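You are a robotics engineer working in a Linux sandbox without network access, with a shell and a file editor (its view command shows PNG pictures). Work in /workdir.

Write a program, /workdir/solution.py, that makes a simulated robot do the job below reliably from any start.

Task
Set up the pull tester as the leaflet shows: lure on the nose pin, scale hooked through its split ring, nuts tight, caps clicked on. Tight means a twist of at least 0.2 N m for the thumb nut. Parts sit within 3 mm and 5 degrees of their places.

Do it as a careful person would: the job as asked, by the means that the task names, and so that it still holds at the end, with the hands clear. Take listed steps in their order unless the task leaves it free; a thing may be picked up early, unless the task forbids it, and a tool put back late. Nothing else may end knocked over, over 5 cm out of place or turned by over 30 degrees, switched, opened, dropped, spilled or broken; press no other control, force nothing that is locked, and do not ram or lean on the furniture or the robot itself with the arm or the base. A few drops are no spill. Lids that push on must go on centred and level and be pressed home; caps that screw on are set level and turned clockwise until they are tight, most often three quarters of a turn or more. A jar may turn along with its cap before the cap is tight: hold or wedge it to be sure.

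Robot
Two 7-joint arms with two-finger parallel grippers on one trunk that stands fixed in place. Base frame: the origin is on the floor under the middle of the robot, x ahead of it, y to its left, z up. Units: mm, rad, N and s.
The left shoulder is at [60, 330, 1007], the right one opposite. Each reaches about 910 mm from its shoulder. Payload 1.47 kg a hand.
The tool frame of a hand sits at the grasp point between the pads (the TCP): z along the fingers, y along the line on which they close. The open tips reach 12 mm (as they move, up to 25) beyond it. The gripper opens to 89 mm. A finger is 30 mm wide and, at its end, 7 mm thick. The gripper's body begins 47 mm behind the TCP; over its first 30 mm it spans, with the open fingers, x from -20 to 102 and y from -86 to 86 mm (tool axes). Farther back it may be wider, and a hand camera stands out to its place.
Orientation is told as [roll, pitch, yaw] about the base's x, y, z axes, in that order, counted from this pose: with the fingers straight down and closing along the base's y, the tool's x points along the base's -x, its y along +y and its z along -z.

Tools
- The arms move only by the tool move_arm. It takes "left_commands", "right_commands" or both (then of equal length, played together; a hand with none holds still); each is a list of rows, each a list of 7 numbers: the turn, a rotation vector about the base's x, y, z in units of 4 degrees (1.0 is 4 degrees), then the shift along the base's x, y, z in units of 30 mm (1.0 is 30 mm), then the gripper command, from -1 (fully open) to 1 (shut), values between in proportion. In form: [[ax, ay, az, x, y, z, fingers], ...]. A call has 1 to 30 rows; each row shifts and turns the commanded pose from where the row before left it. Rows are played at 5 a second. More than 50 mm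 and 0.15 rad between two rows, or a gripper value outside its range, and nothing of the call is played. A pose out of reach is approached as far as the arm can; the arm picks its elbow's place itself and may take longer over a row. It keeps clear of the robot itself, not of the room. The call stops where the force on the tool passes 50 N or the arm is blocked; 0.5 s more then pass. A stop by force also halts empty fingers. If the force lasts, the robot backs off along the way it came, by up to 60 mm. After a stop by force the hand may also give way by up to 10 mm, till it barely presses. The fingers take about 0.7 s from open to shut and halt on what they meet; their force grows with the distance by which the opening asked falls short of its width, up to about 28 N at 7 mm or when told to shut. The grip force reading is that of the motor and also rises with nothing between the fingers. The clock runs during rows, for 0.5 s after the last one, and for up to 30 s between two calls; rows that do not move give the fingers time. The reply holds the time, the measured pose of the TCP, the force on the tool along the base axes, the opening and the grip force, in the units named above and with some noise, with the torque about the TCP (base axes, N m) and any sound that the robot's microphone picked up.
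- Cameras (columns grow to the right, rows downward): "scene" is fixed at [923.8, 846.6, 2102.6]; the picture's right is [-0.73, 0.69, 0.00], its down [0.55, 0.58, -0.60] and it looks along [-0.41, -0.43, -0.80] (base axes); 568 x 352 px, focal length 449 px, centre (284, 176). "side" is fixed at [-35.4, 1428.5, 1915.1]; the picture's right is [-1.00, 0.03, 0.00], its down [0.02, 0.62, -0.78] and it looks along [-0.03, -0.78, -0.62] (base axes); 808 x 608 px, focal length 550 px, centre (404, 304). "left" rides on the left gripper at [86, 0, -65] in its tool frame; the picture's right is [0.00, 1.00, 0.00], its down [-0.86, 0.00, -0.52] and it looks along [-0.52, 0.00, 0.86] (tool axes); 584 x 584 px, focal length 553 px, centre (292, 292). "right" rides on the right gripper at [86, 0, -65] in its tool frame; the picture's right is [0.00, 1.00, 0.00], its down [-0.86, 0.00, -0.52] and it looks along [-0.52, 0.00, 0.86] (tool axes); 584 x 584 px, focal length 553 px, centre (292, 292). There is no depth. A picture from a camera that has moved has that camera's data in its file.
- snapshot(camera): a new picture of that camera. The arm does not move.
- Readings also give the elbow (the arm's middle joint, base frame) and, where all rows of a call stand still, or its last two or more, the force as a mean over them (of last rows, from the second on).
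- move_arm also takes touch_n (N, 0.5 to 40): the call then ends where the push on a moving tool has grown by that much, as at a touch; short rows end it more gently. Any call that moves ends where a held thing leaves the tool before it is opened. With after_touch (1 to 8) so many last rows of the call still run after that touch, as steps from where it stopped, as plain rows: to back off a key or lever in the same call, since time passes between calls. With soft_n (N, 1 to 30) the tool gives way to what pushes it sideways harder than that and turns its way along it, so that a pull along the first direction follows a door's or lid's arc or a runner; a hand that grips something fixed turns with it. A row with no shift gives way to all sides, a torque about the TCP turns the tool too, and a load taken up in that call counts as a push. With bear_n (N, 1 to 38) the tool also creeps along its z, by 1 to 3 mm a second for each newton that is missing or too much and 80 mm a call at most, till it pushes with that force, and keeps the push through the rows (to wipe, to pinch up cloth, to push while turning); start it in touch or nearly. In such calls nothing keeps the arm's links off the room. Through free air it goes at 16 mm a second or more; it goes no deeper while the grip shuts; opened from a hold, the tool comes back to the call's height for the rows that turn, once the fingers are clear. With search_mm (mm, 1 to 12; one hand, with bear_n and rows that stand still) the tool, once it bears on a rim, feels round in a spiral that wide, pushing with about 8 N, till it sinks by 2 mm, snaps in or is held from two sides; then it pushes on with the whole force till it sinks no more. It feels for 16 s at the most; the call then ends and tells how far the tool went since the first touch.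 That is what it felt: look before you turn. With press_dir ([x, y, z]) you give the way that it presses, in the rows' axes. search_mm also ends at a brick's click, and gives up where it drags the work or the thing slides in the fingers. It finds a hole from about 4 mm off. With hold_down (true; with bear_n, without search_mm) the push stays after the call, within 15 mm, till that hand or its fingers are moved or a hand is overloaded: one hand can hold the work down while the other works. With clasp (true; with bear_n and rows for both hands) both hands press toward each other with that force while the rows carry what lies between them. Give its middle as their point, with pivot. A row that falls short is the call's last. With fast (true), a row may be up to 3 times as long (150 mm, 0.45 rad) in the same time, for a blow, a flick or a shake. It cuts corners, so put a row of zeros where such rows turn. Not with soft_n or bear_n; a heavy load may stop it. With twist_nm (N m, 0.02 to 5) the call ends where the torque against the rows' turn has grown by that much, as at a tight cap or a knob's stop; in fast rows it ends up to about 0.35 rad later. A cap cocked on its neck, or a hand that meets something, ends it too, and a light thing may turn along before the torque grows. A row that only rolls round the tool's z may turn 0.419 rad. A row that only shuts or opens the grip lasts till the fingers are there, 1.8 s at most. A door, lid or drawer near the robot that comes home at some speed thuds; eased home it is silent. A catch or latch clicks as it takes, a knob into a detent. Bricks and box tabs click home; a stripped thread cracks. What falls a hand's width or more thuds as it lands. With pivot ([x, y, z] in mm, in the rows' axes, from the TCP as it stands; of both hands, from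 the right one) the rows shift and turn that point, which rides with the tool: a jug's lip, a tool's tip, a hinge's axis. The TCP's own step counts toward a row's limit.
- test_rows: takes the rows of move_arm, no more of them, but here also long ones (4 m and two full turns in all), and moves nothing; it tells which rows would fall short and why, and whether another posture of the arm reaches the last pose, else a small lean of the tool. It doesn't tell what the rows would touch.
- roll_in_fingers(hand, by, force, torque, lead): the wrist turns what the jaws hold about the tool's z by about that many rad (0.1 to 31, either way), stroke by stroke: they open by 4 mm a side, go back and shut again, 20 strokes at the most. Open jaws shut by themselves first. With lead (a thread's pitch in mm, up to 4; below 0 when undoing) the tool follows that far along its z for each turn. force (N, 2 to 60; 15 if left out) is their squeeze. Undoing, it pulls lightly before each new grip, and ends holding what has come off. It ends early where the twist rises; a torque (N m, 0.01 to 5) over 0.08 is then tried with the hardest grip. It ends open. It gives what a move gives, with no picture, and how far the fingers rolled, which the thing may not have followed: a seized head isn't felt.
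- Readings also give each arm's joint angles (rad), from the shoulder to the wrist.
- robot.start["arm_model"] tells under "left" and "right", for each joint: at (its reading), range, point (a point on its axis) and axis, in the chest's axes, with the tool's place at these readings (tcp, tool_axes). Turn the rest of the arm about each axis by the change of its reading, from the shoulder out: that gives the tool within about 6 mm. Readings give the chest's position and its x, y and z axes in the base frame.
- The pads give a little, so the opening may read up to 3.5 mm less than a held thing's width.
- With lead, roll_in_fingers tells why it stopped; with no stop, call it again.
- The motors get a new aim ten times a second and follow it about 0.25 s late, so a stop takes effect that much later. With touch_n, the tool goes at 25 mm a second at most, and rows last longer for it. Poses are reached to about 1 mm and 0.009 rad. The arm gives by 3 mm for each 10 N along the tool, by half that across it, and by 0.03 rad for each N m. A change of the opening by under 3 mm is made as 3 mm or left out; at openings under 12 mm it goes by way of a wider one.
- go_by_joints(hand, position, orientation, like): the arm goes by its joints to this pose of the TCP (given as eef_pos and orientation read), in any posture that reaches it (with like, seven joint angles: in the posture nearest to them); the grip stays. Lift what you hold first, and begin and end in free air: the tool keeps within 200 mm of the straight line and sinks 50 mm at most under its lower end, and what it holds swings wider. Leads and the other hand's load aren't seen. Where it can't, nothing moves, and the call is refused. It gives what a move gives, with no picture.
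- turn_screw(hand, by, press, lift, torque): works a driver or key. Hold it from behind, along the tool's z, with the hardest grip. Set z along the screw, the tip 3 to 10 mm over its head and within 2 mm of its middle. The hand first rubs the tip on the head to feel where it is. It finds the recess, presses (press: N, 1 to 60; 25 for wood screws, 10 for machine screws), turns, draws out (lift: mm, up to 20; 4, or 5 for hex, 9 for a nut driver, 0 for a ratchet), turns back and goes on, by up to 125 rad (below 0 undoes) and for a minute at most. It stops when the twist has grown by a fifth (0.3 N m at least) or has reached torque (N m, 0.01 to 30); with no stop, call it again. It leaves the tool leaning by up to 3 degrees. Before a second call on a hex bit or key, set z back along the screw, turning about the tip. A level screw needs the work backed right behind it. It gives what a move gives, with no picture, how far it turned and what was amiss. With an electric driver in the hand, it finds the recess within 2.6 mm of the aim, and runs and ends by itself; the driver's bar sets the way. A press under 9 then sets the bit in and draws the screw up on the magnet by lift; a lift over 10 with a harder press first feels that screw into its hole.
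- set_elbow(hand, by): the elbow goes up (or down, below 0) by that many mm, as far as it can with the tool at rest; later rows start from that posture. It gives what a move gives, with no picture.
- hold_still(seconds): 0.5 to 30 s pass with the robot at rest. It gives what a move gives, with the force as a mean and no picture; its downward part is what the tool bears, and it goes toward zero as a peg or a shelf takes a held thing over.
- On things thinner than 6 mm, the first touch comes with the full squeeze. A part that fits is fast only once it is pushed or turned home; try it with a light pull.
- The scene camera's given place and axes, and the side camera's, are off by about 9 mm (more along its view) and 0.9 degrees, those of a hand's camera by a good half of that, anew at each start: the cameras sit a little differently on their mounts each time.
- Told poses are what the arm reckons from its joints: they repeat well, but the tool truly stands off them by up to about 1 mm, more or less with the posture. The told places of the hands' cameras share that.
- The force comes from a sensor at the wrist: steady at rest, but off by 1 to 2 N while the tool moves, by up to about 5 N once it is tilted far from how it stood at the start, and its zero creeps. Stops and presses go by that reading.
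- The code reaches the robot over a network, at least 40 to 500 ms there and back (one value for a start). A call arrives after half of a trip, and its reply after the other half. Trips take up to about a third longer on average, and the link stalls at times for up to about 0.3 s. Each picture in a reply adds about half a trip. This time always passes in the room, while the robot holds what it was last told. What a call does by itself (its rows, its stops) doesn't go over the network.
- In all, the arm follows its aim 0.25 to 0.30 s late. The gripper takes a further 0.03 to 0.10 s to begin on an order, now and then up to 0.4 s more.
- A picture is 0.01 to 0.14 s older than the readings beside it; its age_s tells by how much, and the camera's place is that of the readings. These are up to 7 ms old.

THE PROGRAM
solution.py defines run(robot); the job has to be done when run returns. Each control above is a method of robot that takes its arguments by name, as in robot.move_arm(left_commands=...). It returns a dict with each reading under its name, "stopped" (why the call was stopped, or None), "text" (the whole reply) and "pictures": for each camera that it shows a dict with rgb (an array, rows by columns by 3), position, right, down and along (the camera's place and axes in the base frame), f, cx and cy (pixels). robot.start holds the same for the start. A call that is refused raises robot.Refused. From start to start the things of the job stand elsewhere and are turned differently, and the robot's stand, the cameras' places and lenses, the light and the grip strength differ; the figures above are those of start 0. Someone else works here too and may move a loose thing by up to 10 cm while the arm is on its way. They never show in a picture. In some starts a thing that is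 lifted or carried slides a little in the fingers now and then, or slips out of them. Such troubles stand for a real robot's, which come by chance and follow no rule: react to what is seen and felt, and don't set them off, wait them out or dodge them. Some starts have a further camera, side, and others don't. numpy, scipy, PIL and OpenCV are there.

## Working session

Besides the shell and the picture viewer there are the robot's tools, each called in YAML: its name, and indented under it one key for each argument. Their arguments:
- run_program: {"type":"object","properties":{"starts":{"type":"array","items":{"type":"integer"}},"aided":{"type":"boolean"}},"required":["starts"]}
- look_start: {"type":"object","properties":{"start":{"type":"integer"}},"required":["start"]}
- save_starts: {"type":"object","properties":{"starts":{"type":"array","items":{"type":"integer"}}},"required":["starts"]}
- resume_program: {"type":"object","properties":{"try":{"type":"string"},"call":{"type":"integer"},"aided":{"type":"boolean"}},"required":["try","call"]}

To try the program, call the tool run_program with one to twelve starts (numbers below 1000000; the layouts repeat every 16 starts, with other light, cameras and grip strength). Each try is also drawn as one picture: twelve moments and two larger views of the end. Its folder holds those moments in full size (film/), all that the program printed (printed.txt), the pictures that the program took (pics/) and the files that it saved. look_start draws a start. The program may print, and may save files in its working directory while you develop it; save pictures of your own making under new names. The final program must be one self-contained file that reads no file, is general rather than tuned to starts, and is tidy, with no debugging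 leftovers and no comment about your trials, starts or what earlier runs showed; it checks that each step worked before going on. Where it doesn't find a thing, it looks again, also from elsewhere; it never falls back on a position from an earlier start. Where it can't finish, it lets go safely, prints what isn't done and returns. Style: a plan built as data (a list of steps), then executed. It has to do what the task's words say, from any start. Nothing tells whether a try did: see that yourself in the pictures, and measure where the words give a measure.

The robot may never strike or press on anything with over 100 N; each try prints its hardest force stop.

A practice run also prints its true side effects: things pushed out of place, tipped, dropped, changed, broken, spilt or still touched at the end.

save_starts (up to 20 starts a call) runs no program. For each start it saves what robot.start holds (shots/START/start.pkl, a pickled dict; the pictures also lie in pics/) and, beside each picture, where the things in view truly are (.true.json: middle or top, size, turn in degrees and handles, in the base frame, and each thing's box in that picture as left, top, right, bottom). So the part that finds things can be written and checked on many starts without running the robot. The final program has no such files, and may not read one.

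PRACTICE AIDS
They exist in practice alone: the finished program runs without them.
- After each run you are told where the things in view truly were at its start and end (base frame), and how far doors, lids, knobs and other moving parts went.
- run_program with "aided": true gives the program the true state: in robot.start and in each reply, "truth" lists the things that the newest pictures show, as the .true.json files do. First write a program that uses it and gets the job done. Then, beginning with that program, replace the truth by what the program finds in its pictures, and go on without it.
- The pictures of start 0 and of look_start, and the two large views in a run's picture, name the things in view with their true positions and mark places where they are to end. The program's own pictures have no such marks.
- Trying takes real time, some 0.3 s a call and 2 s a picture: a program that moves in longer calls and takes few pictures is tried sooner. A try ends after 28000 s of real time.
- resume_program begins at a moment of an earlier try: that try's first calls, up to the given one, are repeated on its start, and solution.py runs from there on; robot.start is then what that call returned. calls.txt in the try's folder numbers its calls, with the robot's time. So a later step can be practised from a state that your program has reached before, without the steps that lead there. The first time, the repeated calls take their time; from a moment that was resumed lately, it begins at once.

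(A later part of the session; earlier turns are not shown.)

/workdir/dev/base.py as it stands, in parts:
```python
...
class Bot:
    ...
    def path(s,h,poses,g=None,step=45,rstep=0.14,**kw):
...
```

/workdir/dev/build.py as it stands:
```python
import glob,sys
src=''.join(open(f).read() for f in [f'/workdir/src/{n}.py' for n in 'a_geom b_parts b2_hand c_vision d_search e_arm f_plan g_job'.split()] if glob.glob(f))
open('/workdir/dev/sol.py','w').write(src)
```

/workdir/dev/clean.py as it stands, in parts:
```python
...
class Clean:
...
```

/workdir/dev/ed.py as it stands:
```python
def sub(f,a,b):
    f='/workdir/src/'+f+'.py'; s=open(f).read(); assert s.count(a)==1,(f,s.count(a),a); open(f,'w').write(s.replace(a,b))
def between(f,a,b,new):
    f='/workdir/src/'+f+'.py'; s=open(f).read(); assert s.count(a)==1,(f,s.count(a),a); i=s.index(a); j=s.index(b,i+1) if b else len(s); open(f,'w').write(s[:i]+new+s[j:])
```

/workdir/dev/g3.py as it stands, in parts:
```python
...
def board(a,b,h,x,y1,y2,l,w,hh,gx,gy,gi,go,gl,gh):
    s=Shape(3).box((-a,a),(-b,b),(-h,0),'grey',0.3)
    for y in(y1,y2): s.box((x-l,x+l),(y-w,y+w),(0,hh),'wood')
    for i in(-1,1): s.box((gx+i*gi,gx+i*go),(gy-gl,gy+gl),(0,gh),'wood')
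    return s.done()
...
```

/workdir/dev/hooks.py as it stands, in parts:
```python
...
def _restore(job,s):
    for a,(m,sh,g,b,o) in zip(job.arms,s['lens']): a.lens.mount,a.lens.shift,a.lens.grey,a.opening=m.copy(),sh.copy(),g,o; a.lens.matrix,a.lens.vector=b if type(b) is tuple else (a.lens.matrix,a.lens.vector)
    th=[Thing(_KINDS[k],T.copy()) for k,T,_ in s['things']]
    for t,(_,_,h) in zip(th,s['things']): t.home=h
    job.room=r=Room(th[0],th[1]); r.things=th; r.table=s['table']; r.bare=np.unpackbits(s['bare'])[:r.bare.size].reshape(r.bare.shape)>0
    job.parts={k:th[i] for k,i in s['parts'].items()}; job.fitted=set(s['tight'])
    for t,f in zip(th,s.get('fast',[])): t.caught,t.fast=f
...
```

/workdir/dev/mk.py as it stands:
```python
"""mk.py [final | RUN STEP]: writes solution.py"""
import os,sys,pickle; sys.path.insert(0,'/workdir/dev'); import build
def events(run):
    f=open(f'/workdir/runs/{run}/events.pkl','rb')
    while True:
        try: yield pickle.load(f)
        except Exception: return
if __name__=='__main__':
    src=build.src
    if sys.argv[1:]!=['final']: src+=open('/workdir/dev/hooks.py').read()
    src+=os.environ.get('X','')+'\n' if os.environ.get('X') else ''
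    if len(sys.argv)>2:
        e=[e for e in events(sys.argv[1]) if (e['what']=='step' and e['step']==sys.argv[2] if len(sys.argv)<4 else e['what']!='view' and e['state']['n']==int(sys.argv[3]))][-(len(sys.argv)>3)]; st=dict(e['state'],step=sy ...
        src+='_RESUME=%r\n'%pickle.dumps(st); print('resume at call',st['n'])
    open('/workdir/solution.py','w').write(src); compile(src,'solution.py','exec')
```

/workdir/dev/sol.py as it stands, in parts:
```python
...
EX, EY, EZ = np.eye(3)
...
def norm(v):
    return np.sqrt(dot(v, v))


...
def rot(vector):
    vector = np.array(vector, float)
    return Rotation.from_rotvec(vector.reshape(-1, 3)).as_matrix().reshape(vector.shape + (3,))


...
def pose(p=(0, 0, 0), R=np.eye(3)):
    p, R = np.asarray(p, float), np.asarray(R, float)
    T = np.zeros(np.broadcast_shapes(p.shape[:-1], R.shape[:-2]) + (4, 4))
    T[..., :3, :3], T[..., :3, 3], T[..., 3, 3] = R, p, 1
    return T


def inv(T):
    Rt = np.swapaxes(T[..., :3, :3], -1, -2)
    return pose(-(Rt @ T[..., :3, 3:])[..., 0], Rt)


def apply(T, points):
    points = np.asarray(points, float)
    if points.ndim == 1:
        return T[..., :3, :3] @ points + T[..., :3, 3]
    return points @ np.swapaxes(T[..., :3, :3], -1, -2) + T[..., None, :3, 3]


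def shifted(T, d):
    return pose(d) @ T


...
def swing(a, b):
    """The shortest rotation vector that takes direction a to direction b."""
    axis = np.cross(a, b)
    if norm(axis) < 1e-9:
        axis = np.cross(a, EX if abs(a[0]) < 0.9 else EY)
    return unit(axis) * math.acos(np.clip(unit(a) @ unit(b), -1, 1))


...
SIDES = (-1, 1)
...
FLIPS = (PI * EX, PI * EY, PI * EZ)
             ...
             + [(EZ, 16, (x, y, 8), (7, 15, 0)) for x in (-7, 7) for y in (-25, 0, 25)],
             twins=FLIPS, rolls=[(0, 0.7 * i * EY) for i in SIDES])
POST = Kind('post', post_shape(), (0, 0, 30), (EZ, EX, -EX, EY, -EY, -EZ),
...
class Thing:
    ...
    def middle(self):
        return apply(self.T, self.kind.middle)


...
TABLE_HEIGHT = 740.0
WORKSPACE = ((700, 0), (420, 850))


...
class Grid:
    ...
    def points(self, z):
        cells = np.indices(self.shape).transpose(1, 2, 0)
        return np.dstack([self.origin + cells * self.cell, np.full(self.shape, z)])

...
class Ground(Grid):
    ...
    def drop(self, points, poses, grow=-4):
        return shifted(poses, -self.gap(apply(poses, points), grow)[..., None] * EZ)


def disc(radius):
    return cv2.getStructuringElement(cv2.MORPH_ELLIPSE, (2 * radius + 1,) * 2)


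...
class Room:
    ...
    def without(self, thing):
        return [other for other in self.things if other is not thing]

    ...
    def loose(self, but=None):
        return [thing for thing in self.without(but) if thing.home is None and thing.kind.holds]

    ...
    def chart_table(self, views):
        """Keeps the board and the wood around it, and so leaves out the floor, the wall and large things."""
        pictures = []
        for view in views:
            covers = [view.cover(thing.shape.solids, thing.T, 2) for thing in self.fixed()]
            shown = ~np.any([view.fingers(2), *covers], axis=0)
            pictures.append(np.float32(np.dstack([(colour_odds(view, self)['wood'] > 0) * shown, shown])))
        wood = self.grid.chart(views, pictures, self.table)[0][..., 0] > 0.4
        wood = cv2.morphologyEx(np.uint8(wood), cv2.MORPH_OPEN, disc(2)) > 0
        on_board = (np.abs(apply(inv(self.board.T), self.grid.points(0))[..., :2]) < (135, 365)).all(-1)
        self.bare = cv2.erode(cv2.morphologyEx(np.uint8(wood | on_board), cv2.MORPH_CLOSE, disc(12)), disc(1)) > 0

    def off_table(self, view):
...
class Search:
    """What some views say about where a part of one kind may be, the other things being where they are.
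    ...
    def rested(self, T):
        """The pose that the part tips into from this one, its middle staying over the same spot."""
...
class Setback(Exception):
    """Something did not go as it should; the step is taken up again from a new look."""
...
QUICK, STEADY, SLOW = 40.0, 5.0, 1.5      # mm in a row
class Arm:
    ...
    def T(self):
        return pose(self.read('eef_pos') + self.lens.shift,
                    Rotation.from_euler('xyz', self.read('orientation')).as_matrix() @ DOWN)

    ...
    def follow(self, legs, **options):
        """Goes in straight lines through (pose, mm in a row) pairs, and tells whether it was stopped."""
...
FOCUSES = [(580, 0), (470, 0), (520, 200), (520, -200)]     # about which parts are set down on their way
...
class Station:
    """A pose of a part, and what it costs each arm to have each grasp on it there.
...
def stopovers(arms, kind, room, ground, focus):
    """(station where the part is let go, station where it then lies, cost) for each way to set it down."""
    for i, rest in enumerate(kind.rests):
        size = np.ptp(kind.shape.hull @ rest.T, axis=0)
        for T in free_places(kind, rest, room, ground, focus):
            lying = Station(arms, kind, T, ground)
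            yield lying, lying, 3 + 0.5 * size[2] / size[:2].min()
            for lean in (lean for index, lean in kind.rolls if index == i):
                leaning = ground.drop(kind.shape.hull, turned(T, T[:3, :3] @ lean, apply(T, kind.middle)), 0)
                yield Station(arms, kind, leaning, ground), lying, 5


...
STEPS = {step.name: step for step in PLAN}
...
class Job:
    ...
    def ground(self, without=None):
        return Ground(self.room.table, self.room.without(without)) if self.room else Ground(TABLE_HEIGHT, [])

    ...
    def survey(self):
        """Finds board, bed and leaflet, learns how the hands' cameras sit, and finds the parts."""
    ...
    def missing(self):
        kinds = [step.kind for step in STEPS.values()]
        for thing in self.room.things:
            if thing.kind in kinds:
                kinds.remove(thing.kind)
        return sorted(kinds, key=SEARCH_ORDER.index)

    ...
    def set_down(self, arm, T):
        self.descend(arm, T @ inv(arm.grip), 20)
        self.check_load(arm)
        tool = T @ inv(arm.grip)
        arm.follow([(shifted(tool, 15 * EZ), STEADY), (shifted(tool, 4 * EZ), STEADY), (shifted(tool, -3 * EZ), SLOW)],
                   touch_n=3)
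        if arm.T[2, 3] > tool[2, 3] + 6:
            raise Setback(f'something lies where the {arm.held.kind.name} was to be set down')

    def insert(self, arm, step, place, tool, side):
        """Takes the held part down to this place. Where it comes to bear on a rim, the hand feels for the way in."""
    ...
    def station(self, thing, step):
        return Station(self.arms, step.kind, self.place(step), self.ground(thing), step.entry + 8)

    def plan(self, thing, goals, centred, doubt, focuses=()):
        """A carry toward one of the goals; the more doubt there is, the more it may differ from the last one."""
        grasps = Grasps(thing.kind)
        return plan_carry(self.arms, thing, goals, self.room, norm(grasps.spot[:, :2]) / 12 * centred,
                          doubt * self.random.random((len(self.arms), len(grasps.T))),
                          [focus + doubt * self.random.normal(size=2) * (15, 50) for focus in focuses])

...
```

View /tmp/o.png

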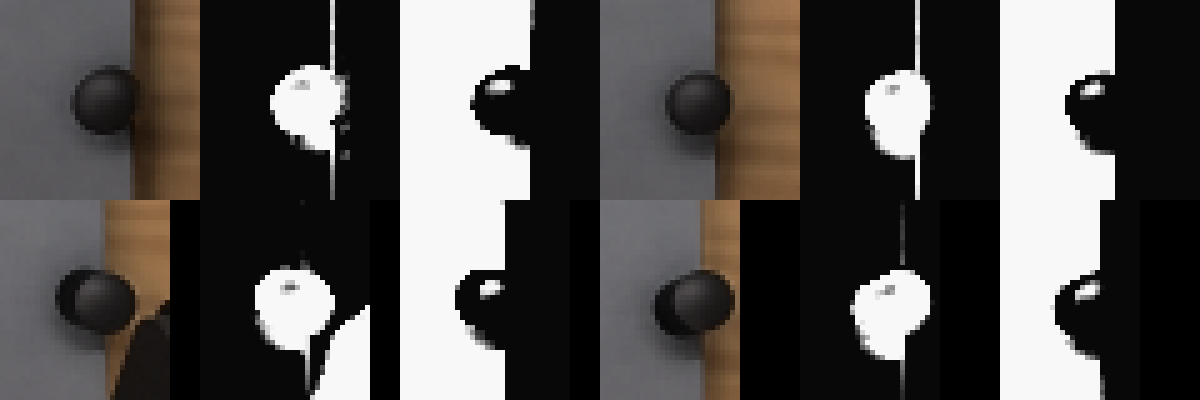

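```bash
cd /workdir/dev && python3 - <<'EOF'
from ed import *
sub('d_search','''        on_board = (np.abs(apply(inv(self.board.T), self.grid.points(0))[..., :2]) < (135, 365)).all(-1)
        self.bare = cv2.erode(cv2.morphologyEx(np.uint8(wood | on_board), cv2.MORPH_CLOSE, disc(12)), disc(1)) > 0
''','''        local = apply(inv(self.board.T), self.grid.points(0))[..., :2]
        on_board = (np.abs(local) < (135, 365)).all(-1)
        self.bare = cv2.erode(cv2.morphologyEx(np.uint8(wood | on_board), cv2.MORPH_CLOSE, disc(12)), disc(1)) > 0
        self.bare &= (local[..., 0] > -TABLE_FRONT) & (np.abs(local[..., 1]) < TABLE_SIDE)
''')
sub('d_search','''WORKSPACE = ((700, 0), (420, 850))
''','''TABLE_FRONT, TABLE_SIDE = 206, 660      # how far wood counts as table, from the board's middle; a floor can look alike
WORKSPACE = ((700, 0), (420, 850))
''')
sub('g_job','''        arm.follow([(shifted(tool, 15 * EZ), STEADY), (shifted(tool, 4 * EZ), STEADY), (shifted(tool, -3 * EZ), SLOW)],
                   touch_n=3)
''','''        legs = [(shifted(tool, height * EZ), pace) for height, pace in ((15, STEADY), (4, STEADY), (-12, SLOW))]
        if not arm.follow(legs, touch_n=3):
            self.room.bare &= norm(self.room.grid.points(T[2, 3]) - T[:3, 3]) > 40
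            raise Setback(f'nothing is there to bear the {arm.held.kind.name}')
''')
EOF
cd .. && python3 dev/build.py && awk 'length>120{print FILENAME": "FNR}' dev/sol.py; for r in runs/02[012]_*; do grep -l "'touch_n': 3}.*stopped in row [24] " $r/mycalls.txt; done; grep -h -B1 -A2 "'touch_n': 3}.*stopped in row [24] " runs/02[012]_*/mycalls.txt | cut -c1-220
cat > /tmp/b.py <<'EOF'
import sys; sys.path.insert(0,'/workdir/dev')
from clean import *
import multiprocessing as mp
def f(run):
    t=time.time(); c=Clean(run); j=c.survey(True)
    print(run,'missing',[k.name for k in j.missing()],'%.0fs'%(time.time()-t),[(t.kind.name,t.middle.round().tolist(),round(t.borne,2)) for t in j.room.things[3:]],flush=True)
with mp.Pool(2) as p: p.map(f,sys.argv[1:])
EOF
time timeout 500 python3 /tmp/b.py 023_start127 023_start128
```

```text
runs/020_start91/mycalls.txt
474 955.5 mo r n2 {'touch_n': 6} [737.2, -87.1, 814.4] [-0.009, -0.18, 0.0] F[0.2, -0.2, 1.6] M[0.03, -0.03, 0.01] w19.9 24.5 
476 957.7 mo r n10 {'touch_n': 3} [737.1, -87.2, 814.4] [-0.009, -0.18, 0.0] F[1.2, 0.0, 1.9] M[0.04, 0.0, 0.01] w19.9 25.0 stopped in row 2 (right hand): the force on the tool changed by as much as was asked; the comman
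477 959.0 mo r n15 {'touch_n': 4} [736.5, -87.4, 814.4] [-0.01, -0.173, 0.0] F[0.3, -0.1, 1.5] M[0.01, -0.04, 0.01] w19.9 25.1 stopped in row 2 (right hand): the force on the tool changed by as much as was asked; the com
478 960.2 mo r n1  [736.5, -87.4, 814.3] [-0.019, -0.175, 0.002] F[0.3, -0.2, 0.7] M[0.02, 0.05, 0.01] w28.3 0.0 
--
842 1607.7 mo r n2 {'touch_n': 6} [726.2, -87.2, 813.8] [-0.002, 0.147, 3.119] F[-0.1, -0.4, 0.0] M[0.07, -0.09, 0.0] w19.9 24.7 
844 1609.7 mo r n9 {'touch_n': 3} [726.3, -86.7, 813.6] [-0.002, 0.148, 3.121] F[-0.9, -0.1, 0.7] M[0.07, -0.03, 0.0] w19.9 25.4 stopped in row 2 (right hand): the force on the tool changed by as much as was asked; the c
845 1610.9 mo r n15 {'touch_n': 4} [726.4, -87.2, 813.4] [-0.01, 0.145, 3.11] F[-1.3, -0.3, 0.6] M[0.03, -0.04, -0.01] w19.9 25.1 stopped in row 2 (right hand): the force on the tool changed by as much as was asked; the 
846 1612.2 mo r n1  [727.4, -87.0, 813.4] [-0.01, 0.145, 3.11] F[-0.1, -0.1, 1.1] M[0.01, -0.02, -0.01] w28.3 0.1 
--
923 1748.5 mo r n2 {'touch_n': 6} [726.8, -87.8, 818.0] [-0.012, 0.141, 3.105] F[1.2, 0.3, -0.2] M[0.01, -0.16, 0.0] w19.9 24.9 
925 1750.7 mo r n9 {'touch_n': 3} [726.5, -87.1, 811.1] [-0.003, 0.152, 3.105] F[1.6, 0.3, -1.4] M[0.02, -0.14, 0.0] w19.9 24.5 stopped in row 4 (right hand): the force on the tool changed by as much as was asked; the co
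926 1752.1 mo r n15 {'touch_n': 4} [726.2, -87.0, 810.2] [-0.003, 0.152, 3.107] F[-0.4, 0.1, -0.2] M[0.05, -0.17, 0.0] w19.9 25.0 stopped in row 3 (right hand): the force on the tool changed by as much as was asked; the 
927 1753.3 mo r n1  [725.3, -87.3, 811.4] [-0.004, 0.154, 3.105] F[0.0, -0.2, 0.8] M[0.04, -0.01, 0.01] w28.3 0.1 
023_start127 missing [] 55s [('cradle', [755.0, 376.0, 755.0], np.float64(0.78)), ('scale', [791.0, -239.0, 769.0], np.float64(0.74)), ('lever', [711.0, -164.0, 757.0], np.float64(0.72)), ('bridge', [604.0, 224.0, 764.0], np.float64(0.74)), ('lure', [650.0, 225.0, 759.0], np.float64(0.75)), ('guard', [620.0, -54.0, 781.0], np.float64(0.68)), ('post', [625.0, 91.0, 780.0], np.float64(0.73)), ('post', [675.0, 40.0, 780.0], np.float64(0.72)), ('thumb nut', [635.0, 451.0, 749.0], np.float64(0.77)), ('thumb nut', [526.0, 152.0, 749.0], np.float64(0.73)), ('peg cap', [533.0, 61.0, 747.0], np.float64(0.75)), ('pivot cap', [639.0, -273.0, 757.0], np.float64(0.73))]
023_start128 missing [] 71s [('cradle', [756.0, 274.0, 755.0], np.float64(0.78)), ('scale', [710.0, -358.0, 761.0], np.float64(0.66)), ('lever', [566.0, -22.0, 754.0], np.float64(0.6)), ('bridge', [596.0, 164.0, 764.0], np.float64(0.75)), ('lure', [586.0, 298.0, 759.0], np.float64(0.76)), ('guard', [620.0, -157.0, 781.0], np.float64(0.58)), ('post', [626.0, -11.0, 780.0], np.float64(0.66)), ('post', [675.0, -163.0, 780.0], np.float64(0.63)), ('thumb nut', [664.0, 308.0, 759.0], np.float64(0.79)), ('thumb nut', [740.0, 355.0, 749.0], np.float64(0.82)), ('peg cap', [585.0, -319.0, 758.0], np.float64(0.68)), ('pivot cap', [609.0, -391.0, 748.0], np.float64(0.62))]
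real	1m12.568s
user	2m5.529s
sys	0m0.923s
```

```bash
cd /workdir/dev && python3 - <<'EOF'
from ed import *
sub('g_job','''((15, STEADY), (4, STEADY), (-12, SLOW))]
        if not arm.follow(legs, touch_n=3):
''','''((15, STEADY), (4, STEADY), (-3, SLOW))]
        if not (arm.follow(legs, touch_n=3) or arm.follow([(shifted(tool, -14 * EZ), SLOW)], touch_n=3)):
''')
EOF
cd .. && python3 dev/mk.py final && cp -r src data/src_024 && cp solution.py data/sol_024.py && awk 'length>120{print FILENAME": "FNR}' solution.py; grep -n "def set_down" -A12 solution.py
```

```text
1966:    def set_down(self, arm, T):
1967-        self.descend(arm, T @ inv(arm.grip), 20)
1968-        self.check_load(arm)
1969-        tool = T @ inv(arm.grip)
1970-        legs = [(shifted(tool, height * EZ), pace) for height, pace in ((15, STEADY), (4, STEADY), (-3, SLOW))]
1971-        if not (arm.follow(legs, touch_n=3) or arm.follow([(shifted(tool, -14 * EZ), SLOW)], touch_n=3)):
1972-            self.room.bare &= norm(self.room.grid.points(T[2, 3]) - T[:3, 3]) > 40
1973-            raise Setback(f'nothing is there to bear the {arm.held.kind.name}')
1974-        if arm.T[2, 3] > tool[2, 3] + 6:
1975-            raise Setback(f'something lies where the {arm.held.kind.name} was to be set down')
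1976-
1977-    def insert(self, arm, step, place, tool, side):
1978-        """Takes the held part down to this place. Where it comes to bear on a rim, the hand feels for the way in."""
```

run_program:
  starts: [129,130,131,132,133,134]
  aided: false

```text
start 129: the program ran to its end; ended at 1459 s after 794 calls; force stops 0; side effects: none; picture: runs/024_start129/film.png
truly, at the start (base frame, mm): lure cradle middle [755.0, 325.0, 758.0], turned -90.0 degrees; striped pike lure middle [551.0, 337.0, 753.0], turned 31.0 degrees; clamp bridge middle [667.0, 370.0, 760.0], turned 160.0 degrees; pull lever middle [652.0, -332.0, 771.0], turned 33.0 degrees; brass spring scale middle [655.0, -207.0, 758.0], turned -177.0 degrees; grooved guard post middle [625.0, 40.0, 780.0], turned -90.0 degrees; grooved guard post middle [536.0, -252.0, 770.0], turned -6.0 degrees; amber guard middle [620.0, -105.0, 781.0], turned -90.0 degrees; thumb nut middle [734.0, 404.0, 747.0], turned -158.0 degrees; thumb nut middle [546.0, 6.0, 747.0], turned 129.0 degrees; pivot cap middle [856.0, -270.0, 748.0], turned -10.0 degrees; peg cap middle [524.0, -147.0, 748.0], turned 60.0 degrees
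truly, at the end (base frame, mm): lure cradle middle [756.0, 150.0, 772.0], turned -90.0 degrees; striped pike lure middle [757.0, 148.0, 785.0], turned -91.0 degrees; clamp bridge middle [756.0, 150.0, 789.0], turned 90.0 degrees; pull lever middle [729.0, -87.0, 785.0], turned -89.0 degrees; brass spring scale middle [756.0, -3.0, 788.0], turned -90.0 degrees; grooved guard post middle [720.0, 102.0, 794.0], turned -90.0 degrees; grooved guard post middle [720.0, 28.0, 794.0], turned 90.0 degrees; amber guard middle [720.0, 65.0, 809.0], turned -90.0 degrees; thumb nut middle [788.0, 150.0, 809.0], turned 174.0 degrees; thumb nut middle [724.0, 150.0, 809.0], turned 99.0 degrees; pivot cap middle [786.0, -87.0, 785.0], turned -50.0 degrees; peg cap middle [756.0, -87.0, 804.0], turned 24.0 degrees
far nut: the thumb nut is no longer where it was
The pull tester is set up.

start 130: the program ran to its end; ended at 1561 s after 769 calls; force stops 0; side effects: none; picture: runs/024_start130/film.png
truly, at the start (base frame, mm): lure cradle middle [755.0, 375.0, 758.0], turned -90.0 degrees; striped pike lure middle [648.0, 291.0, 759.0], turned 66.0 degrees; clamp bridge middle [574.0, 416.0, 751.0], turned -46.0 degrees; pull lever middle [538.0, -170.0, 761.0], turned 16.0 degrees; brass spring scale middle [764.0, -260.0, 762.0], turned 54.0 degrees; grooved guard post middle [625.0, 90.0, 780.0], turned -90.0 degrees; grooved guard post middle [677.0, -218.0, 780.0], turned -87.0 degrees; amber guard middle [620.0, -55.0, 781.0], turned -90.0 degrees; thumb nut middle [565.0, 254.0, 749.0], turned 129.0 degrees; thumb nut middle [557.0, 182.0, 747.0], turned 117.0 degrees; pivot cap middle [672.0, -271.0, 758.0], turned -22.0 degrees; peg cap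 middle [627.0, 130.0, 758.0], turned 131.0 degrees
truly, at the end (base frame, mm): lure cradle middle [754.0, 200.0, 772.0], turned -90.0 degrees; striped pike lure middle [755.0, 197.0, 785.0], turned -89.0 degrees; clamp bridge middle [755.0, 200.0, 789.0], turned -91.0 degrees; pull lever middle [729.0, -38.0, 785.0], turned -90.0 degrees; brass spring scale middle [755.0, 49.0, 788.0], turned -90.0 degrees; grooved guard post middle [718.0, 152.0, 794.0], turned -90.0 degrees; grooved guard post middle [719.0, 78.0, 794.0], turned 91.0 degrees; amber guard middle [719.0, 115.0, 809.0], turned -90.0 degrees; thumb nut middle [787.0, 200.0, 809.0], turned -128.0 degrees; thumb nut middle [723.0, 200.0, 809.0], turned 142.0 degrees; pivot cap middle [785.0, -37.0, 785.0], turned -125.0 degrees; peg cap middle [755.0, -38.0, 804.0], turned 156.0 degrees
The pull tester is set up.

start 131: the program ran to its end; ended at 2327 s after 995 calls; force stops 0; side effects: none; picture: runs/024_start131/film.png
truly, at the start (base frame, mm): lure cradle middle [755.0, 275.0, 758.0], turned -90.0 degrees; striped pike lure middle [532.0, 73.0, 749.0], turned -99.0 degrees; clamp bridge middle [563.0, 203.0, 760.0], turned -87.0 degrees; pull lever middle [644.0, -273.0, 771.0], turned 130.0 degrees; brass spring scale middle [780.0, -285.0, 766.0], turned -90.0 degrees; grooved guard post middle [625.0, -10.0, 780.0], turned -90.0 degrees; grooved guard post middle [536.0, -218.0, 770.0], turned -26.0 degrees; amber guard middle [620.0, -155.0, 781.0], turned -90.0 degrees; thumb nut middle [677.0, 275.0, 757.0], turned 75.0 degrees; thumb nut middle [596.0, 36.0, 757.0], turned -124.0 degrees; pivot cap middle [536.0, -105.0, 748.0], turned -161.0 degrees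; peg cap middle [880.0, -298.0, 748.0], turned 151.0 degrees; tester board middle [695.0, -30.0, 751.0], turned -90.0 degrees; pull tester bed middle [755.0, -7.0, 782.0], turned -90.0 degrees
truly, at the end (base frame, mm): lure cradle middle [755.0, 101.0, 772.0], turned -90.0 degrees; striped pike lure middle [756.0, 98.0, 785.0], turned -89.0 degrees; clamp bridge middle [756.0, 100.0, 789.0], turned 90.0 degrees; pull lever middle [729.0, -138.0, 785.0], turned -89.0 degrees; brass spring scale middle [671.0, -46.0, 773.0], turned 174.0 degrees; grooved guard post middle [626.0, -10.0, 780.0], turned -90.0 degrees; grooved guard post middle [536.0, -218.0, 770.0], turned -26.0 degrees; amber guard middle [621.0, -155.0, 781.0], turned -90.0 degrees; thumb nut middle [724.0, 100.0, 809.0], turned -8.0 degrees; thumb nut middle [788.0, 100.0, 809.0], turned -50.0 degrees; pivot cap middle [786.0, -137.0, 785.0], turned 91.0 degrees; peg cap middle [880.0, -298.0, 748.0], turned 151.0 degrees
lure: the lure slipped out of the fingers
scale: the scale slipped out of the fingers
scale: no grasp takes the scale to its place
scale: no grasp takes the scale to its place
scale: no grasp takes the scale to its place
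scale: no grasp takes the scale to its place
scale: no grasp takes the scale to its place
scale: no grasp takes the scale to its place
scale: no grasp takes the scale to its place
scale: no grasp takes the scale to its place
scale: no grasp takes the scale to its place
scale: no grasp takes the scale to its place
scale: no grasp takes the scale to its place
scale: no grasp takes the scale to its place
scale: no grasp takes the scale to its place
scale: no grasp takes the scale to its place
scale: no grasp takes the scale to its place
scale: no grasp takes the scale to its place
Stopped: the scale could not be fitted.
Not done: scale, peg cap, left post, right post, guard, lever, scale

start 132: the program ran to its end; ended at 1431 s after 707 calls; force stops 0; side effects: none; picture: runs/024_start132/film.png
truly, at the start (base frame, mm): lure cradle middle [705.0, 375.0, 758.0], turned -90.0 degrees; striped pike lure middle [513.0, 381.0, 750.0], turned -87.0 degrees; clamp bridge middle [621.0, 485.0, 753.0], turned -71.0 degrees; pull lever middle [476.0, 95.0, 761.0], turned -163.0 degrees; brass spring scale middle [783.0, -256.0, 754.0], turned -81.0 degrees; grooved guard post middle [575.0, 90.0, 780.0], turned -90.0 degrees; grooved guard post middle [486.0, 200.0, 770.0], turned 39.0 degrees; amber guard middle [570.0, -55.0, 781.0], turned -90.0 degrees; thumb nut middle [759.0, 311.0, 757.0], turned -161.0 degrees; thumb nut middle [607.0, 401.0, 757.0], turned -12.0 degrees; pivot cap middle [614.0, -93.0, 758.0], turned -37.0 degrees; peg cap middle [500.0, -43.0, 748.0], turned 24.0 degrees; tester board middle [645.0, 70.0, 751.0], turned -90.0 degrees; pull tester bed middle [705.0, 93.0, 782.0], turned -90.0 degrees
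truly, at the end (base frame, mm): lure cradle middle [705.0, 200.0, 772.0], turned -90.0 degrees; striped pike lure middle [706.0, 197.0, 785.0], turned -90.0 degrees; clamp bridge middle [706.0, 200.0, 789.0], turned -90.0 degrees; pull lever middle [680.0, -37.0, 785.0], turned -90.0 degrees; brass spring scale middle [707.0, 46.0, 788.0], turned -90.0 degrees; grooved guard post middle [669.0, 152.0, 794.0], turned -90.0 degrees; grooved guard post middle [669.0, 78.0, 794.0], turned 91.0 degrees; amber guard middle [669.0, 115.0, 809.0], turned -90.0 degrees; thumb nut middle [737.0, 200.0, 809.0], turned 46.0 degrees; thumb nut middle [673.0, 200.0, 809.0], turned -66.0 degrees; pivot cap middle [736.0, -37.0, 785.0], turned -127.0 degrees; peg cap middle [706.0, -37.0, 804.0], turned -85.0 degrees
lure: the fingers did not close on the lure
left post: the post slipped out of the fingers
The pull tester is set up.

start 133: the program ran to its end; ended at 1199 s after 687 calls; force stops 0; side effects: none; picture: runs/024_start133/film.png
truly, at the start (base frame, mm): lure cradle middle [705.0, 375.0, 758.0], turned -90.0 degrees; striped pike lure middle [600.0, 212.0, 759.0], turned -90.0 degrees; clamp bridge middle [690.0, 306.0, 763.0], turned -90.0 degrees; pull lever middle [660.0, -176.0, 771.0], turned 0.0 degrees; brass spring scale middle [667.0, -309.0, 754.0], turned 7.0 degrees; grooved guard post middle [575.0, 90.0, 780.0], turned -90.0 degrees; grooved guard post middle [499.0, 28.0, 770.0], turned -18.0 degrees; amber guard middle [570.0, -55.0, 781.0], turned -90.0 degrees; thumb nut middle [621.0, 347.0, 757.0], turned -103.0 degrees; thumb nut middle [546.0, 250.0, 757.0], turned -123.0 degrees; pivot cap middle [787.0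, -188.0, 748.0], turned -96.0 degrees; peg cap middle [489.0, -91.0, 748.0], turned -130.0 degrees; tester board middle [645.0, 70.0, 751.0], turned -90.0 degrees; pull tester bed middle [705.0, 93.0, 782.0], turned -90.0 degrees
truly, at the end (base frame, mm): lure cradle middle [706.0, 201.0, 772.0], turned -90.0 degrees; striped pike lure middle [706.0, 197.0, 785.0], turned -90.0 degrees; clamp bridge middle [706.0, 201.0, 789.0], turned -90.0 degrees; pull lever middle [679.0, -37.0, 785.0], turned -89.0 degrees; brass spring scale middle [706.0, 45.0, 788.0], turned -90.0 degrees; grooved guard post middle [669.0, 153.0, 794.0], turned -90.0 degrees; grooved guard post middle [669.0, 79.0, 794.0], turned 90.0 degrees; amber guard middle [669.0, 117.0, 809.0], turned -90.0 degrees; thumb nut middle [737.0, 201.0, 809.0], turned -62.0 degrees; thumb nut middle [673.0, 201.0, 809.0], turned -34.0 degrees; pivot cap middle [735.0, -36.0, 785.0], turned -153.0 degrees; peg cap middle [706.0, -36.0, 804.0], turned 171.0 degrees
The pull tester is set up.

start 134: the program ran to its end; ended at 1425 s after 776 calls; force stops 0; side effects: none; picture: runs/024_start134/film.png
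truly, at the start (base frame, mm): lure cradle middle [705.0, 225.0, 758.0], turned -90.0 degrees; striped pike lure middle [540.0, 39.0, 759.0], turned 6.0 degrees; clamp bridge middle [592.0, 157.0, 763.0], turned -61.0 degrees; pull lever middle [493.0, -318.0, 766.0], turned 159.0 degrees; brass spring scale middle [767.0, -386.0, 761.0], turned -48.0 degrees; grooved guard post middle [575.0, -60.0, 780.0], turned -90.0 degrees; grooved guard post middle [499.0, -83.0, 770.0], turned 17.0 degrees; amber guard middle [570.0, -205.0, 781.0], turned -90.0 degrees; thumb nut middle [527.0, 95.0, 757.0], turned -174.0 degrees; thumb nut middle [493.0, -15.0, 747.0], turned -57.0 degrees; pivot cap middle [624.0, -246.0, 758.0], turned -129.0 degrees; peg cap middle [657.0, -454.0, 748.0], turned -171.0 degrees; tester board middle [645.0, -80.0, 751.0], turned -90.0 degrees; pull tester bed middle [705.0, -57.0, 782.0], turned -90.0 degrees
truly, at the end (base frame, mm): lure cradle middle [704.0, 50.0, 772.0], turned -90.0 degrees; striped pike lure middle [704.0, 47.0, 785.0], turned -90.0 degrees; clamp bridge middle [704.0, 50.0, 789.0], turned -90.0 degrees; pull lever middle [679.0, -187.0, 785.0], turned -89.0 degrees; brass spring scale middle [706.0, -104.0, 788.0], turned -90.0 degrees; grooved guard post middle [669.0, 3.0, 794.0], turned -90.0 degrees; grooved guard post middle [668.0, -72.0, 794.0], turned 90.0 degrees; amber guard middle [669.0, -34.0, 809.0], turned 89.0 degrees; thumb nut middle [736.0, 51.0, 809.0], turned 94.0 degrees; thumb nut middle [672.0, 50.0, 809.0], turned -44.0 degrees; pivot cap middle [736.0, -186.0, 785.0], turned -77.0 degrees; peg cap middle [706.0, -187.0, 804.0], turned 136.0 degrees
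far nut: the thumb nut slipped out of the fingers
near nut: the thumb nut slipped out of the fingers
lever: the fingers did not close on the lever
The pull tester is set up.
```

```bash
cd /workdir && python3 /tmp/track.py 024_start131 "(671,-46,773)" 130 560 1000 40; awk '$1>560 && $1<760' runs/024_start131/calls.txt | awk '{printf "%s:%.0f%s ",$1,$2,substr($4,1,1)}'
```

```text
203 203 ['runs/024_start131/pics/006_left.json', 'runs/024_start131/pics/010_left.json'] runs/024_start131/pics/997_right.json
73
561:1099s 562:1104g 563:1105m 564:1105s 565:1108g 566:1109m 567:1109s 568:1140g 569:1141m 570:1141s 571:1144g 572:1145m 573:1145s 574:1177g 575:1178m 576:1178s 577:1181g 578:1182m 579:1182s 580:1189g 581:1190m 582:1193g 583:1194m 584:1194s 585:1197g 586:1198m 587:1198s 588:1200g 589:1201m 590:1202s 591:1204g 592:1206m 593:1206s 594:1209g 595:1210m 596:1210s 597:1213g 598:1214m 599:1216g 600:1217m 601:1218s 602:1220g 603:1222m 604:1223s 605:1225g 606:1226m 607:1226s 608:1228g 609:1229m 610:1230s 611:1232g 612:1233m 613:1233s 614:1249g 615:1250m 616:1252m 617:1253m 618:1256m 619:1259m 620:1261m 621:1263m 622:1265g 623:1266m 624:1266s 625:1269g 626:1270m 627:1270s 628:1302g 629:1303m 630:1303s 631:1306g 632:1306m 633:1307s 634:1338g 635:1339m 636:1339s 637:1342g 638:1343m 639:1343s 640:1352g 641:1352m 642:1355g 643:1356m 644:1356s 645:1359g 646:1361m 647:1361s 648:1363g 649:1364m 650:1364s 651:1366g 652:1368m 653:1368s 654:1370g 655:1371m 656:1371s 657:1374g 658:1375m 659:1377g 660:1378m 661:1378s 662:1380g 663:1382m 664:1382s 665:1384g 666:1385m 667:1385s 668:1388g 669:1390m 670:1390s 671:1392g 672:1394m 673:1394s 674:1411g 675:1412m 676:1414m 677:1416m 678:1420m 679:1422m 680:1425m 681:1427m 682:1429g 683:1430m 684:1430s 685:1432g 686:1433m 687:1434s 688:1465g 689:1466m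 690:1466s 691:1469g 692:1470m 693:1470s 694:1501g 695:1502m 696:1502s 697:1505g 698:1506m 699:1506s 700:1518g 701:1519m 702:1521g 703:1522m 704:1522s 705:1525g 706:1527m 707:1528s 708:1530g 709:1531m 710:1531s 711:1533g 712:1534m 713:1535s 714:1537g 715:1538m 716:1538s 717:1541g 718:1542m 719:1544g 720:1546m 721:1546s 722:1549g 723:1550m 724:1551s 725:1553g 726:1554m 727:1554s 728:1556g 729:1558m 730:1558s 731:1560g 732:1561m 733:1561s 734:1576g 735:1576m 736:1579m 737:1581m 738:1584m 739:1586m 740:1589m 741:1591m 742:1593g 743:1594m 744:1594s 745:1596g 746:1598m 747:1598s 748:1629g 749:1630m 750:1630s 751:1633g 752:1634m 753:1634s 754:1666g 755:1666m 756:1667s 757:1670g 758:1670m 759:1671s 
```

View /tmp/o.png

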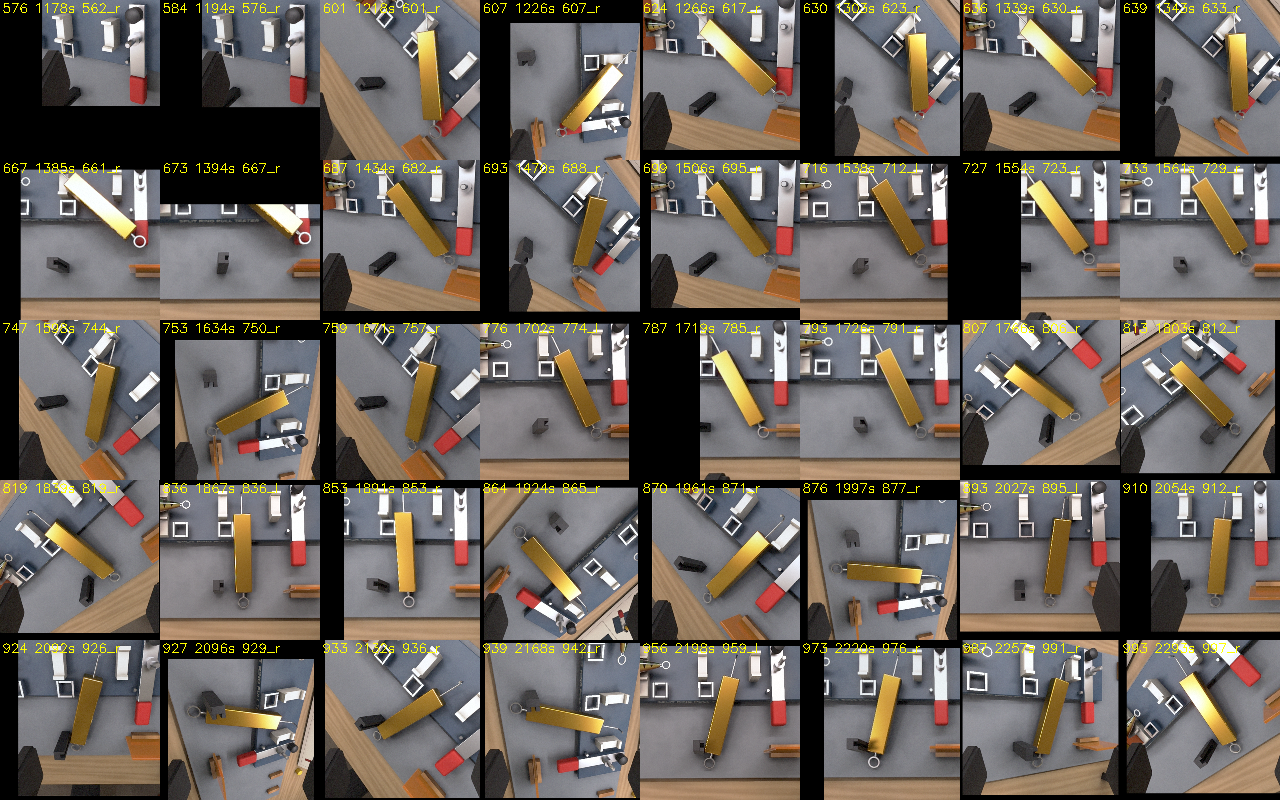

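```bash
cd /workdir && cat > /tmp/c.py <<'EOF'
import sys; sys.path.insert(0,'/workdir/dev')
from rp import *
import multiprocessing as mp
E={e['step']:e for e in mk.events('022_start115') if e['what']=='step'}
def mkjob(step):
    class R: Refused=KeyError; start={'chest position':np.array([0,0,1006.9])}
    j=Job(R); __import__('rp')._restore(j,E[step]['state']); return j
lean=lambda T:np.degrees(np.arccos(np.clip(-T[2,2],-1,1)))
def f(a):
    name,up,xy,yaw,leans=a; j=mkjob(name); step=STEPS[name]; k=step.kind
    if leans: k.rolls=list(k.rolls[:2])+[(0,l*i*EX) for l in leans for i in SIDES]
    t=[x for x in j.room.loose() if x.kind is k][0]; R=rot(yaw*EZ)@rot(swing(np.array(up,float),EZ))
    s=Search(k,[],j.room,j.room.without(t)); t.T=s.ground.drop(k.shape.cloud,pose(np.r_[xy,0]-R@k.middle,R),-1); t.T=s.rested(t.T)
    t0=time.time()
    try: c=j.plan(t,[j.station(t,step)],step.feel,0,FOCUSES); out='%s lean %.0f>%.0f to %s up %s last %s'%(c.arm.name,lean(c.tool),lean(c.end@c.grasp),apply(c.end,k.middle).round(),c.end[2,:3].round(2),c.last)
    except Setback as x: out='FAIL '+str(x)
    print(name,up,xy,yaw,leans,t.middle.round(),t.T[2,:3].round(2),'->',out,'%.0fs'%(time.time()-t0),flush=True)
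if __name__=='__main__':
    with mp.Pool(2,maxtasksperchild=1) as p: p.map(f,eval(sys.argv[1]),1)
EOF
time timeout 300 python3 /tmp/c.py "[('scale',(0,0,-1),xy,yaw,(1.0,1.2)) for xy,yaw in (((705,-55),-0.9),((671,-46),-1.6),((640,-290),0.2),((650,-280),2.2))]"
```

```text
multiprocessing.pool.RemoteTraceback: 
"""
Traceback (most recent call last):
  File "/tmp/c.py", line 12, in f
    t=[x for x in j.room.loose() if x.kind is k][0]; R=rot(yaw*EZ)@rot(swing(np.array(up,float),EZ))
      ~~~~~~~~~~~~~~~~~~~~~~~~~~~~~~~~~~~~~~~~~~^^^
IndexError: list index out of range
"""

The above exception was the direct cause of the following exception:

Traceback (most recent call last):
  File "/tmp/c.py", line 19, in <module>
    with mp.Pool(2,maxtasksperchild=1) as p: p.map(f,eval(sys.argv[1]),1)
                                             ~~~~~^^^^^^^^^^^^^^^^^^^^^^^
IndexError: list index out of range

real	0m1.749s
user	0m1.142s
sys	0m0.543s
```

```bash
cd /workdir && sed -i 's/^E={.*/E={}; [E.setdefault(e["step"],e) for e in mk.events("022_start115") if e["what"]=="step"]/' /tmp/c.py && time timeout 300 python3 /tmp/c.py "[('scale',(0,0,-1),xy,yaw,(1.0,1.2)) for xy,yaw in (((705,-55),-0.9),((671,-46),-1.6),((640,-290),0.2),((650,-280),2.2))]"
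```

```text
scale (0, 0, -1) (671, -46) -1.6 (1.0, 1.2) [671. -46. 767.] [ 0.02  0.15 -0.99] -> left lean 8>0 to [660. 190. 758.] up [ 0.  0. -1.] last False 29s
scale (0, 0, -1) (705, -55) -0.9 (1.0, 1.2) [705. -55. 779.] [ 0.1   0.33 -0.94] -> right lean 11>10 to [540.   0. 748.] up [ 0.  0. -1.] last False 32s
scale (0, 0, -1) (640, -290) 0.2 (1.0, 1.2) [ 640. -290.  758.] [ 0.  0. -1.] -> right lean 60>51 to [540.  -0. 836.] up [ 0.   -0.93  0.36] last False 27s
scale (0, 0, -1) (650, -280) 2.2 (1.0, 1.2) [ 650. -280.  758.] [ 0.  0. -1.] -> right lean 0>0 to [540.   0. 748.] up [ 0.  0. -1.] last False 28s
real	1m0.691s
user	1m47.436s
sys	0m8.383s
```

```bash
cd /workdir/dev && python3 - <<'EOF'
from ed import *
sub('b_parts','''twins=FLIPS, rolls=[(0, 0.7 * i * EY) for i in SIDES])''','''twins=FLIPS, rolls=[(0, i * lean) for lean in (0.7 * EY, 1.2 * EX) for i in SIDES])''')
sub('f_plan','''                yield Station(arms, kind, leaning, ground), lying, 5
''','''                fall = (apply(leaning, kind.middle) - apply(T, kind.middle))[2]
                yield Station(arms, kind, leaning, ground), lying, max(5, fall - 35)
''')
EOF
cd .. && python3 dev/build.py && time timeout 420 python3 /tmp/c.py "[(n,up,(640,y),0.7,()) for n,y,ups in (('scale',-290,[(0,0,-1),(1,0,0)]),('cradle',120,[(0,0,-1),(1,0,0),(0,1,0)]),('lure',120,[(0,0,-1)]),('bridge',120,[(0,0,-1),(1,0,0)]),('lever',-300,[(0,0.01,-1),(0,1,0),(0,-1,0)]),('left post',-290,[(0,0,-1),(1,0,0),(0,1,0),(0,-1,0)]),('guard',-290,[(1,0,0)]),('pivot cap',-290,[(0,0,-1)])) for up in ups]"
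```

```text
scale (1, 0, 0) (640, -290) 0.7 () [ 640. -290.  764.] [1. 0. 0.] -> right lean 10>51 to [540.   0. 755.] up [0.64 0.   0.76] last False 20s
cradle (0, 0, -1) (640, 120) 0.7 () [640. 120. 761.] [ 0.  0. -1.] -> left lean 50>40 to [640. -60. 794.] up [-1. -0.  0.] last False 2s
cradle (1, 0, 0) (640, 120) 0.7 () [640. 120. 794.] [1. 0. 0.] -> left lean 60>30 to [755. 100. 770.] up [ 0. -0.  1.] last True 1s
cradle (0, 1, 0) (640, 120) 0.7 () [640. 120. 778.] [0. 1. 0.] -> FAIL no grasp fits the cradle where it lies 0s
lure (0, 0, -1) (640, 120) 0.7 () [640. 120. 759.] [ 0.05  0.05 -1.  ] -> left lean 8>10 to [540.   0. 749.] up [ 0.  0. -1.] last False 3s
bridge (0, 0, -1) (640, 120) 0.7 () [640. 120. 762.] [ 0.  0. -1.] -> left lean 50>40 to [540.   0. 783.] up [-1. -0.  0.] last False 13s
bridge (1, 0, 0) (640, 120) 0.7 () [640. 120. 793.] [1. 0. 0.] -> left lean 60>30 to [755. 100. 790.] up [-0. -0.  1.] last True 2s
lever (0, 0.01, -1) (640, -300) 0.7 () [ 640. -300.  780.] [ 0.28 -0.01 -0.96] -> FAIL no grasp takes the lever to its place 16s
lever (0, 1, 0) (640, -300) 0.7 () [ 640. -300.  761.] [-0.01  1.    0.  ] -> right lean 11>51 to [540.  10. 752.] up [0.   0.64 0.76] last False 4s
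lever (0, -1, 0) (640, -300) 0.7 () [ 640. -300.  760.] [-0.01 -1.   -0.  ] -> right lean 10>51 to [540.   0. 752.] up [ 0.   -0.64  0.76] last False 5s
left post (0, 0, -1) (640, -290) 0.7 () [ 640. -290.  780.] [ 0.  0. -1.] -> right lean 40>50 to [640.   0. 758.] up [ 0. -1.  0.] last False 13s
scale (0, 0, -1) (640, -290) 0.7 () [ 640. -290.  758.] [ 0.  0. -1.] -> right lean 50>61 to [ 530. -100.  822.] up [0.   0.93 0.36] last False 81s
left post (1, 0, 0) (640, -290) 0.7 () [ 640. -290.  758.] [1. 0. 0.] -> right lean 40>50 to [630.   0. 780.] up [0. 0. 1.] last False 12s
left post (0, 1, 0) (640, -290) 0.7 () [ 640. -290.  758.] [0. 1. 0.] -> right lean 0>0 to [630.   0. 758.] up [0. 1. 0.] last False 12s
left post (0, -1, 0) (640, -290) 0.7 () [ 640. -290.  758.] [ 0. -1.  0.] -> right lean 30>60 to [719.  52. 794.] up [-0. -0.  1.] last True 2s
guard (1, 0, 0) (640, -290) 0.7 () [ 640. -290.  752.] [1. 0. 0.] -> right lean 40>50 to [640.   0. 781.] up [0. 0. 1.] last False 7s
pivot cap (0, 0, -1) (640, -290) 0.7 () [ 640. -290.  758.] [ 0.  0. -1.] -> right lean 60>7 to [540.   0. 751.] up [-0.92 -0.   -0.39] last False 14s
real	1m48.945s
user	3m4.948s
sys	0m20.970s
```

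```bash
cd /workdir/dev && python3 - <<'EOF'
from ed import *
sub('f_plan','''max(5, fall - 35)
''','''max(5, fall / 2)     # a long fall is a last resort
''')
EOF
cd .. && python3 dev/mk.py final && cp -r src data/src_025 && cp solution.py data/sol_025.py && awk 'length>120{print FILENAME": "FNR}' solution.py; diff data/sol_024.py solution.py; timeout 100 python3 /tmp/c.py "[('scale',(1,0,0),(640,-290),0.7,()),('scale',(0,0,1),(780,-285),0,())]"
```

```text
462c462
<              twins=FLIPS, rolls=[(0, 0.7 * i * EY) for i in SIDES])
---
>              twins=FLIPS, rolls=[(0, i * lean) for lean in (0.7 * EY, 1.2 * EX) for i in SIDES])
1514c1514,1515
<                 yield Station(arms, kind, leaning, ground), lying, 5
---
>                 fall = (apply(leaning, kind.middle) - apply(T, kind.middle))[2]
>                 yield Station(arms, kind, leaning, ground), lying, max(5, fall / 2)     # a long fall is a last resort
scale (0, 0, 1) (780, -285) 0 () [ 780. -285.  769.] [0. 0. 1.] -> right lean 31>30 to [755. -58. 790.] up [-0. -0.  1.] last True 3s
scale (1, 0, 0) (640, -290) 0.7 () [ 640. -290.  764.] [1. 0. 0.] -> right lean 10>51 to [540.   0. 755.] up [0.64 0.   0.76] last False 20s
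```

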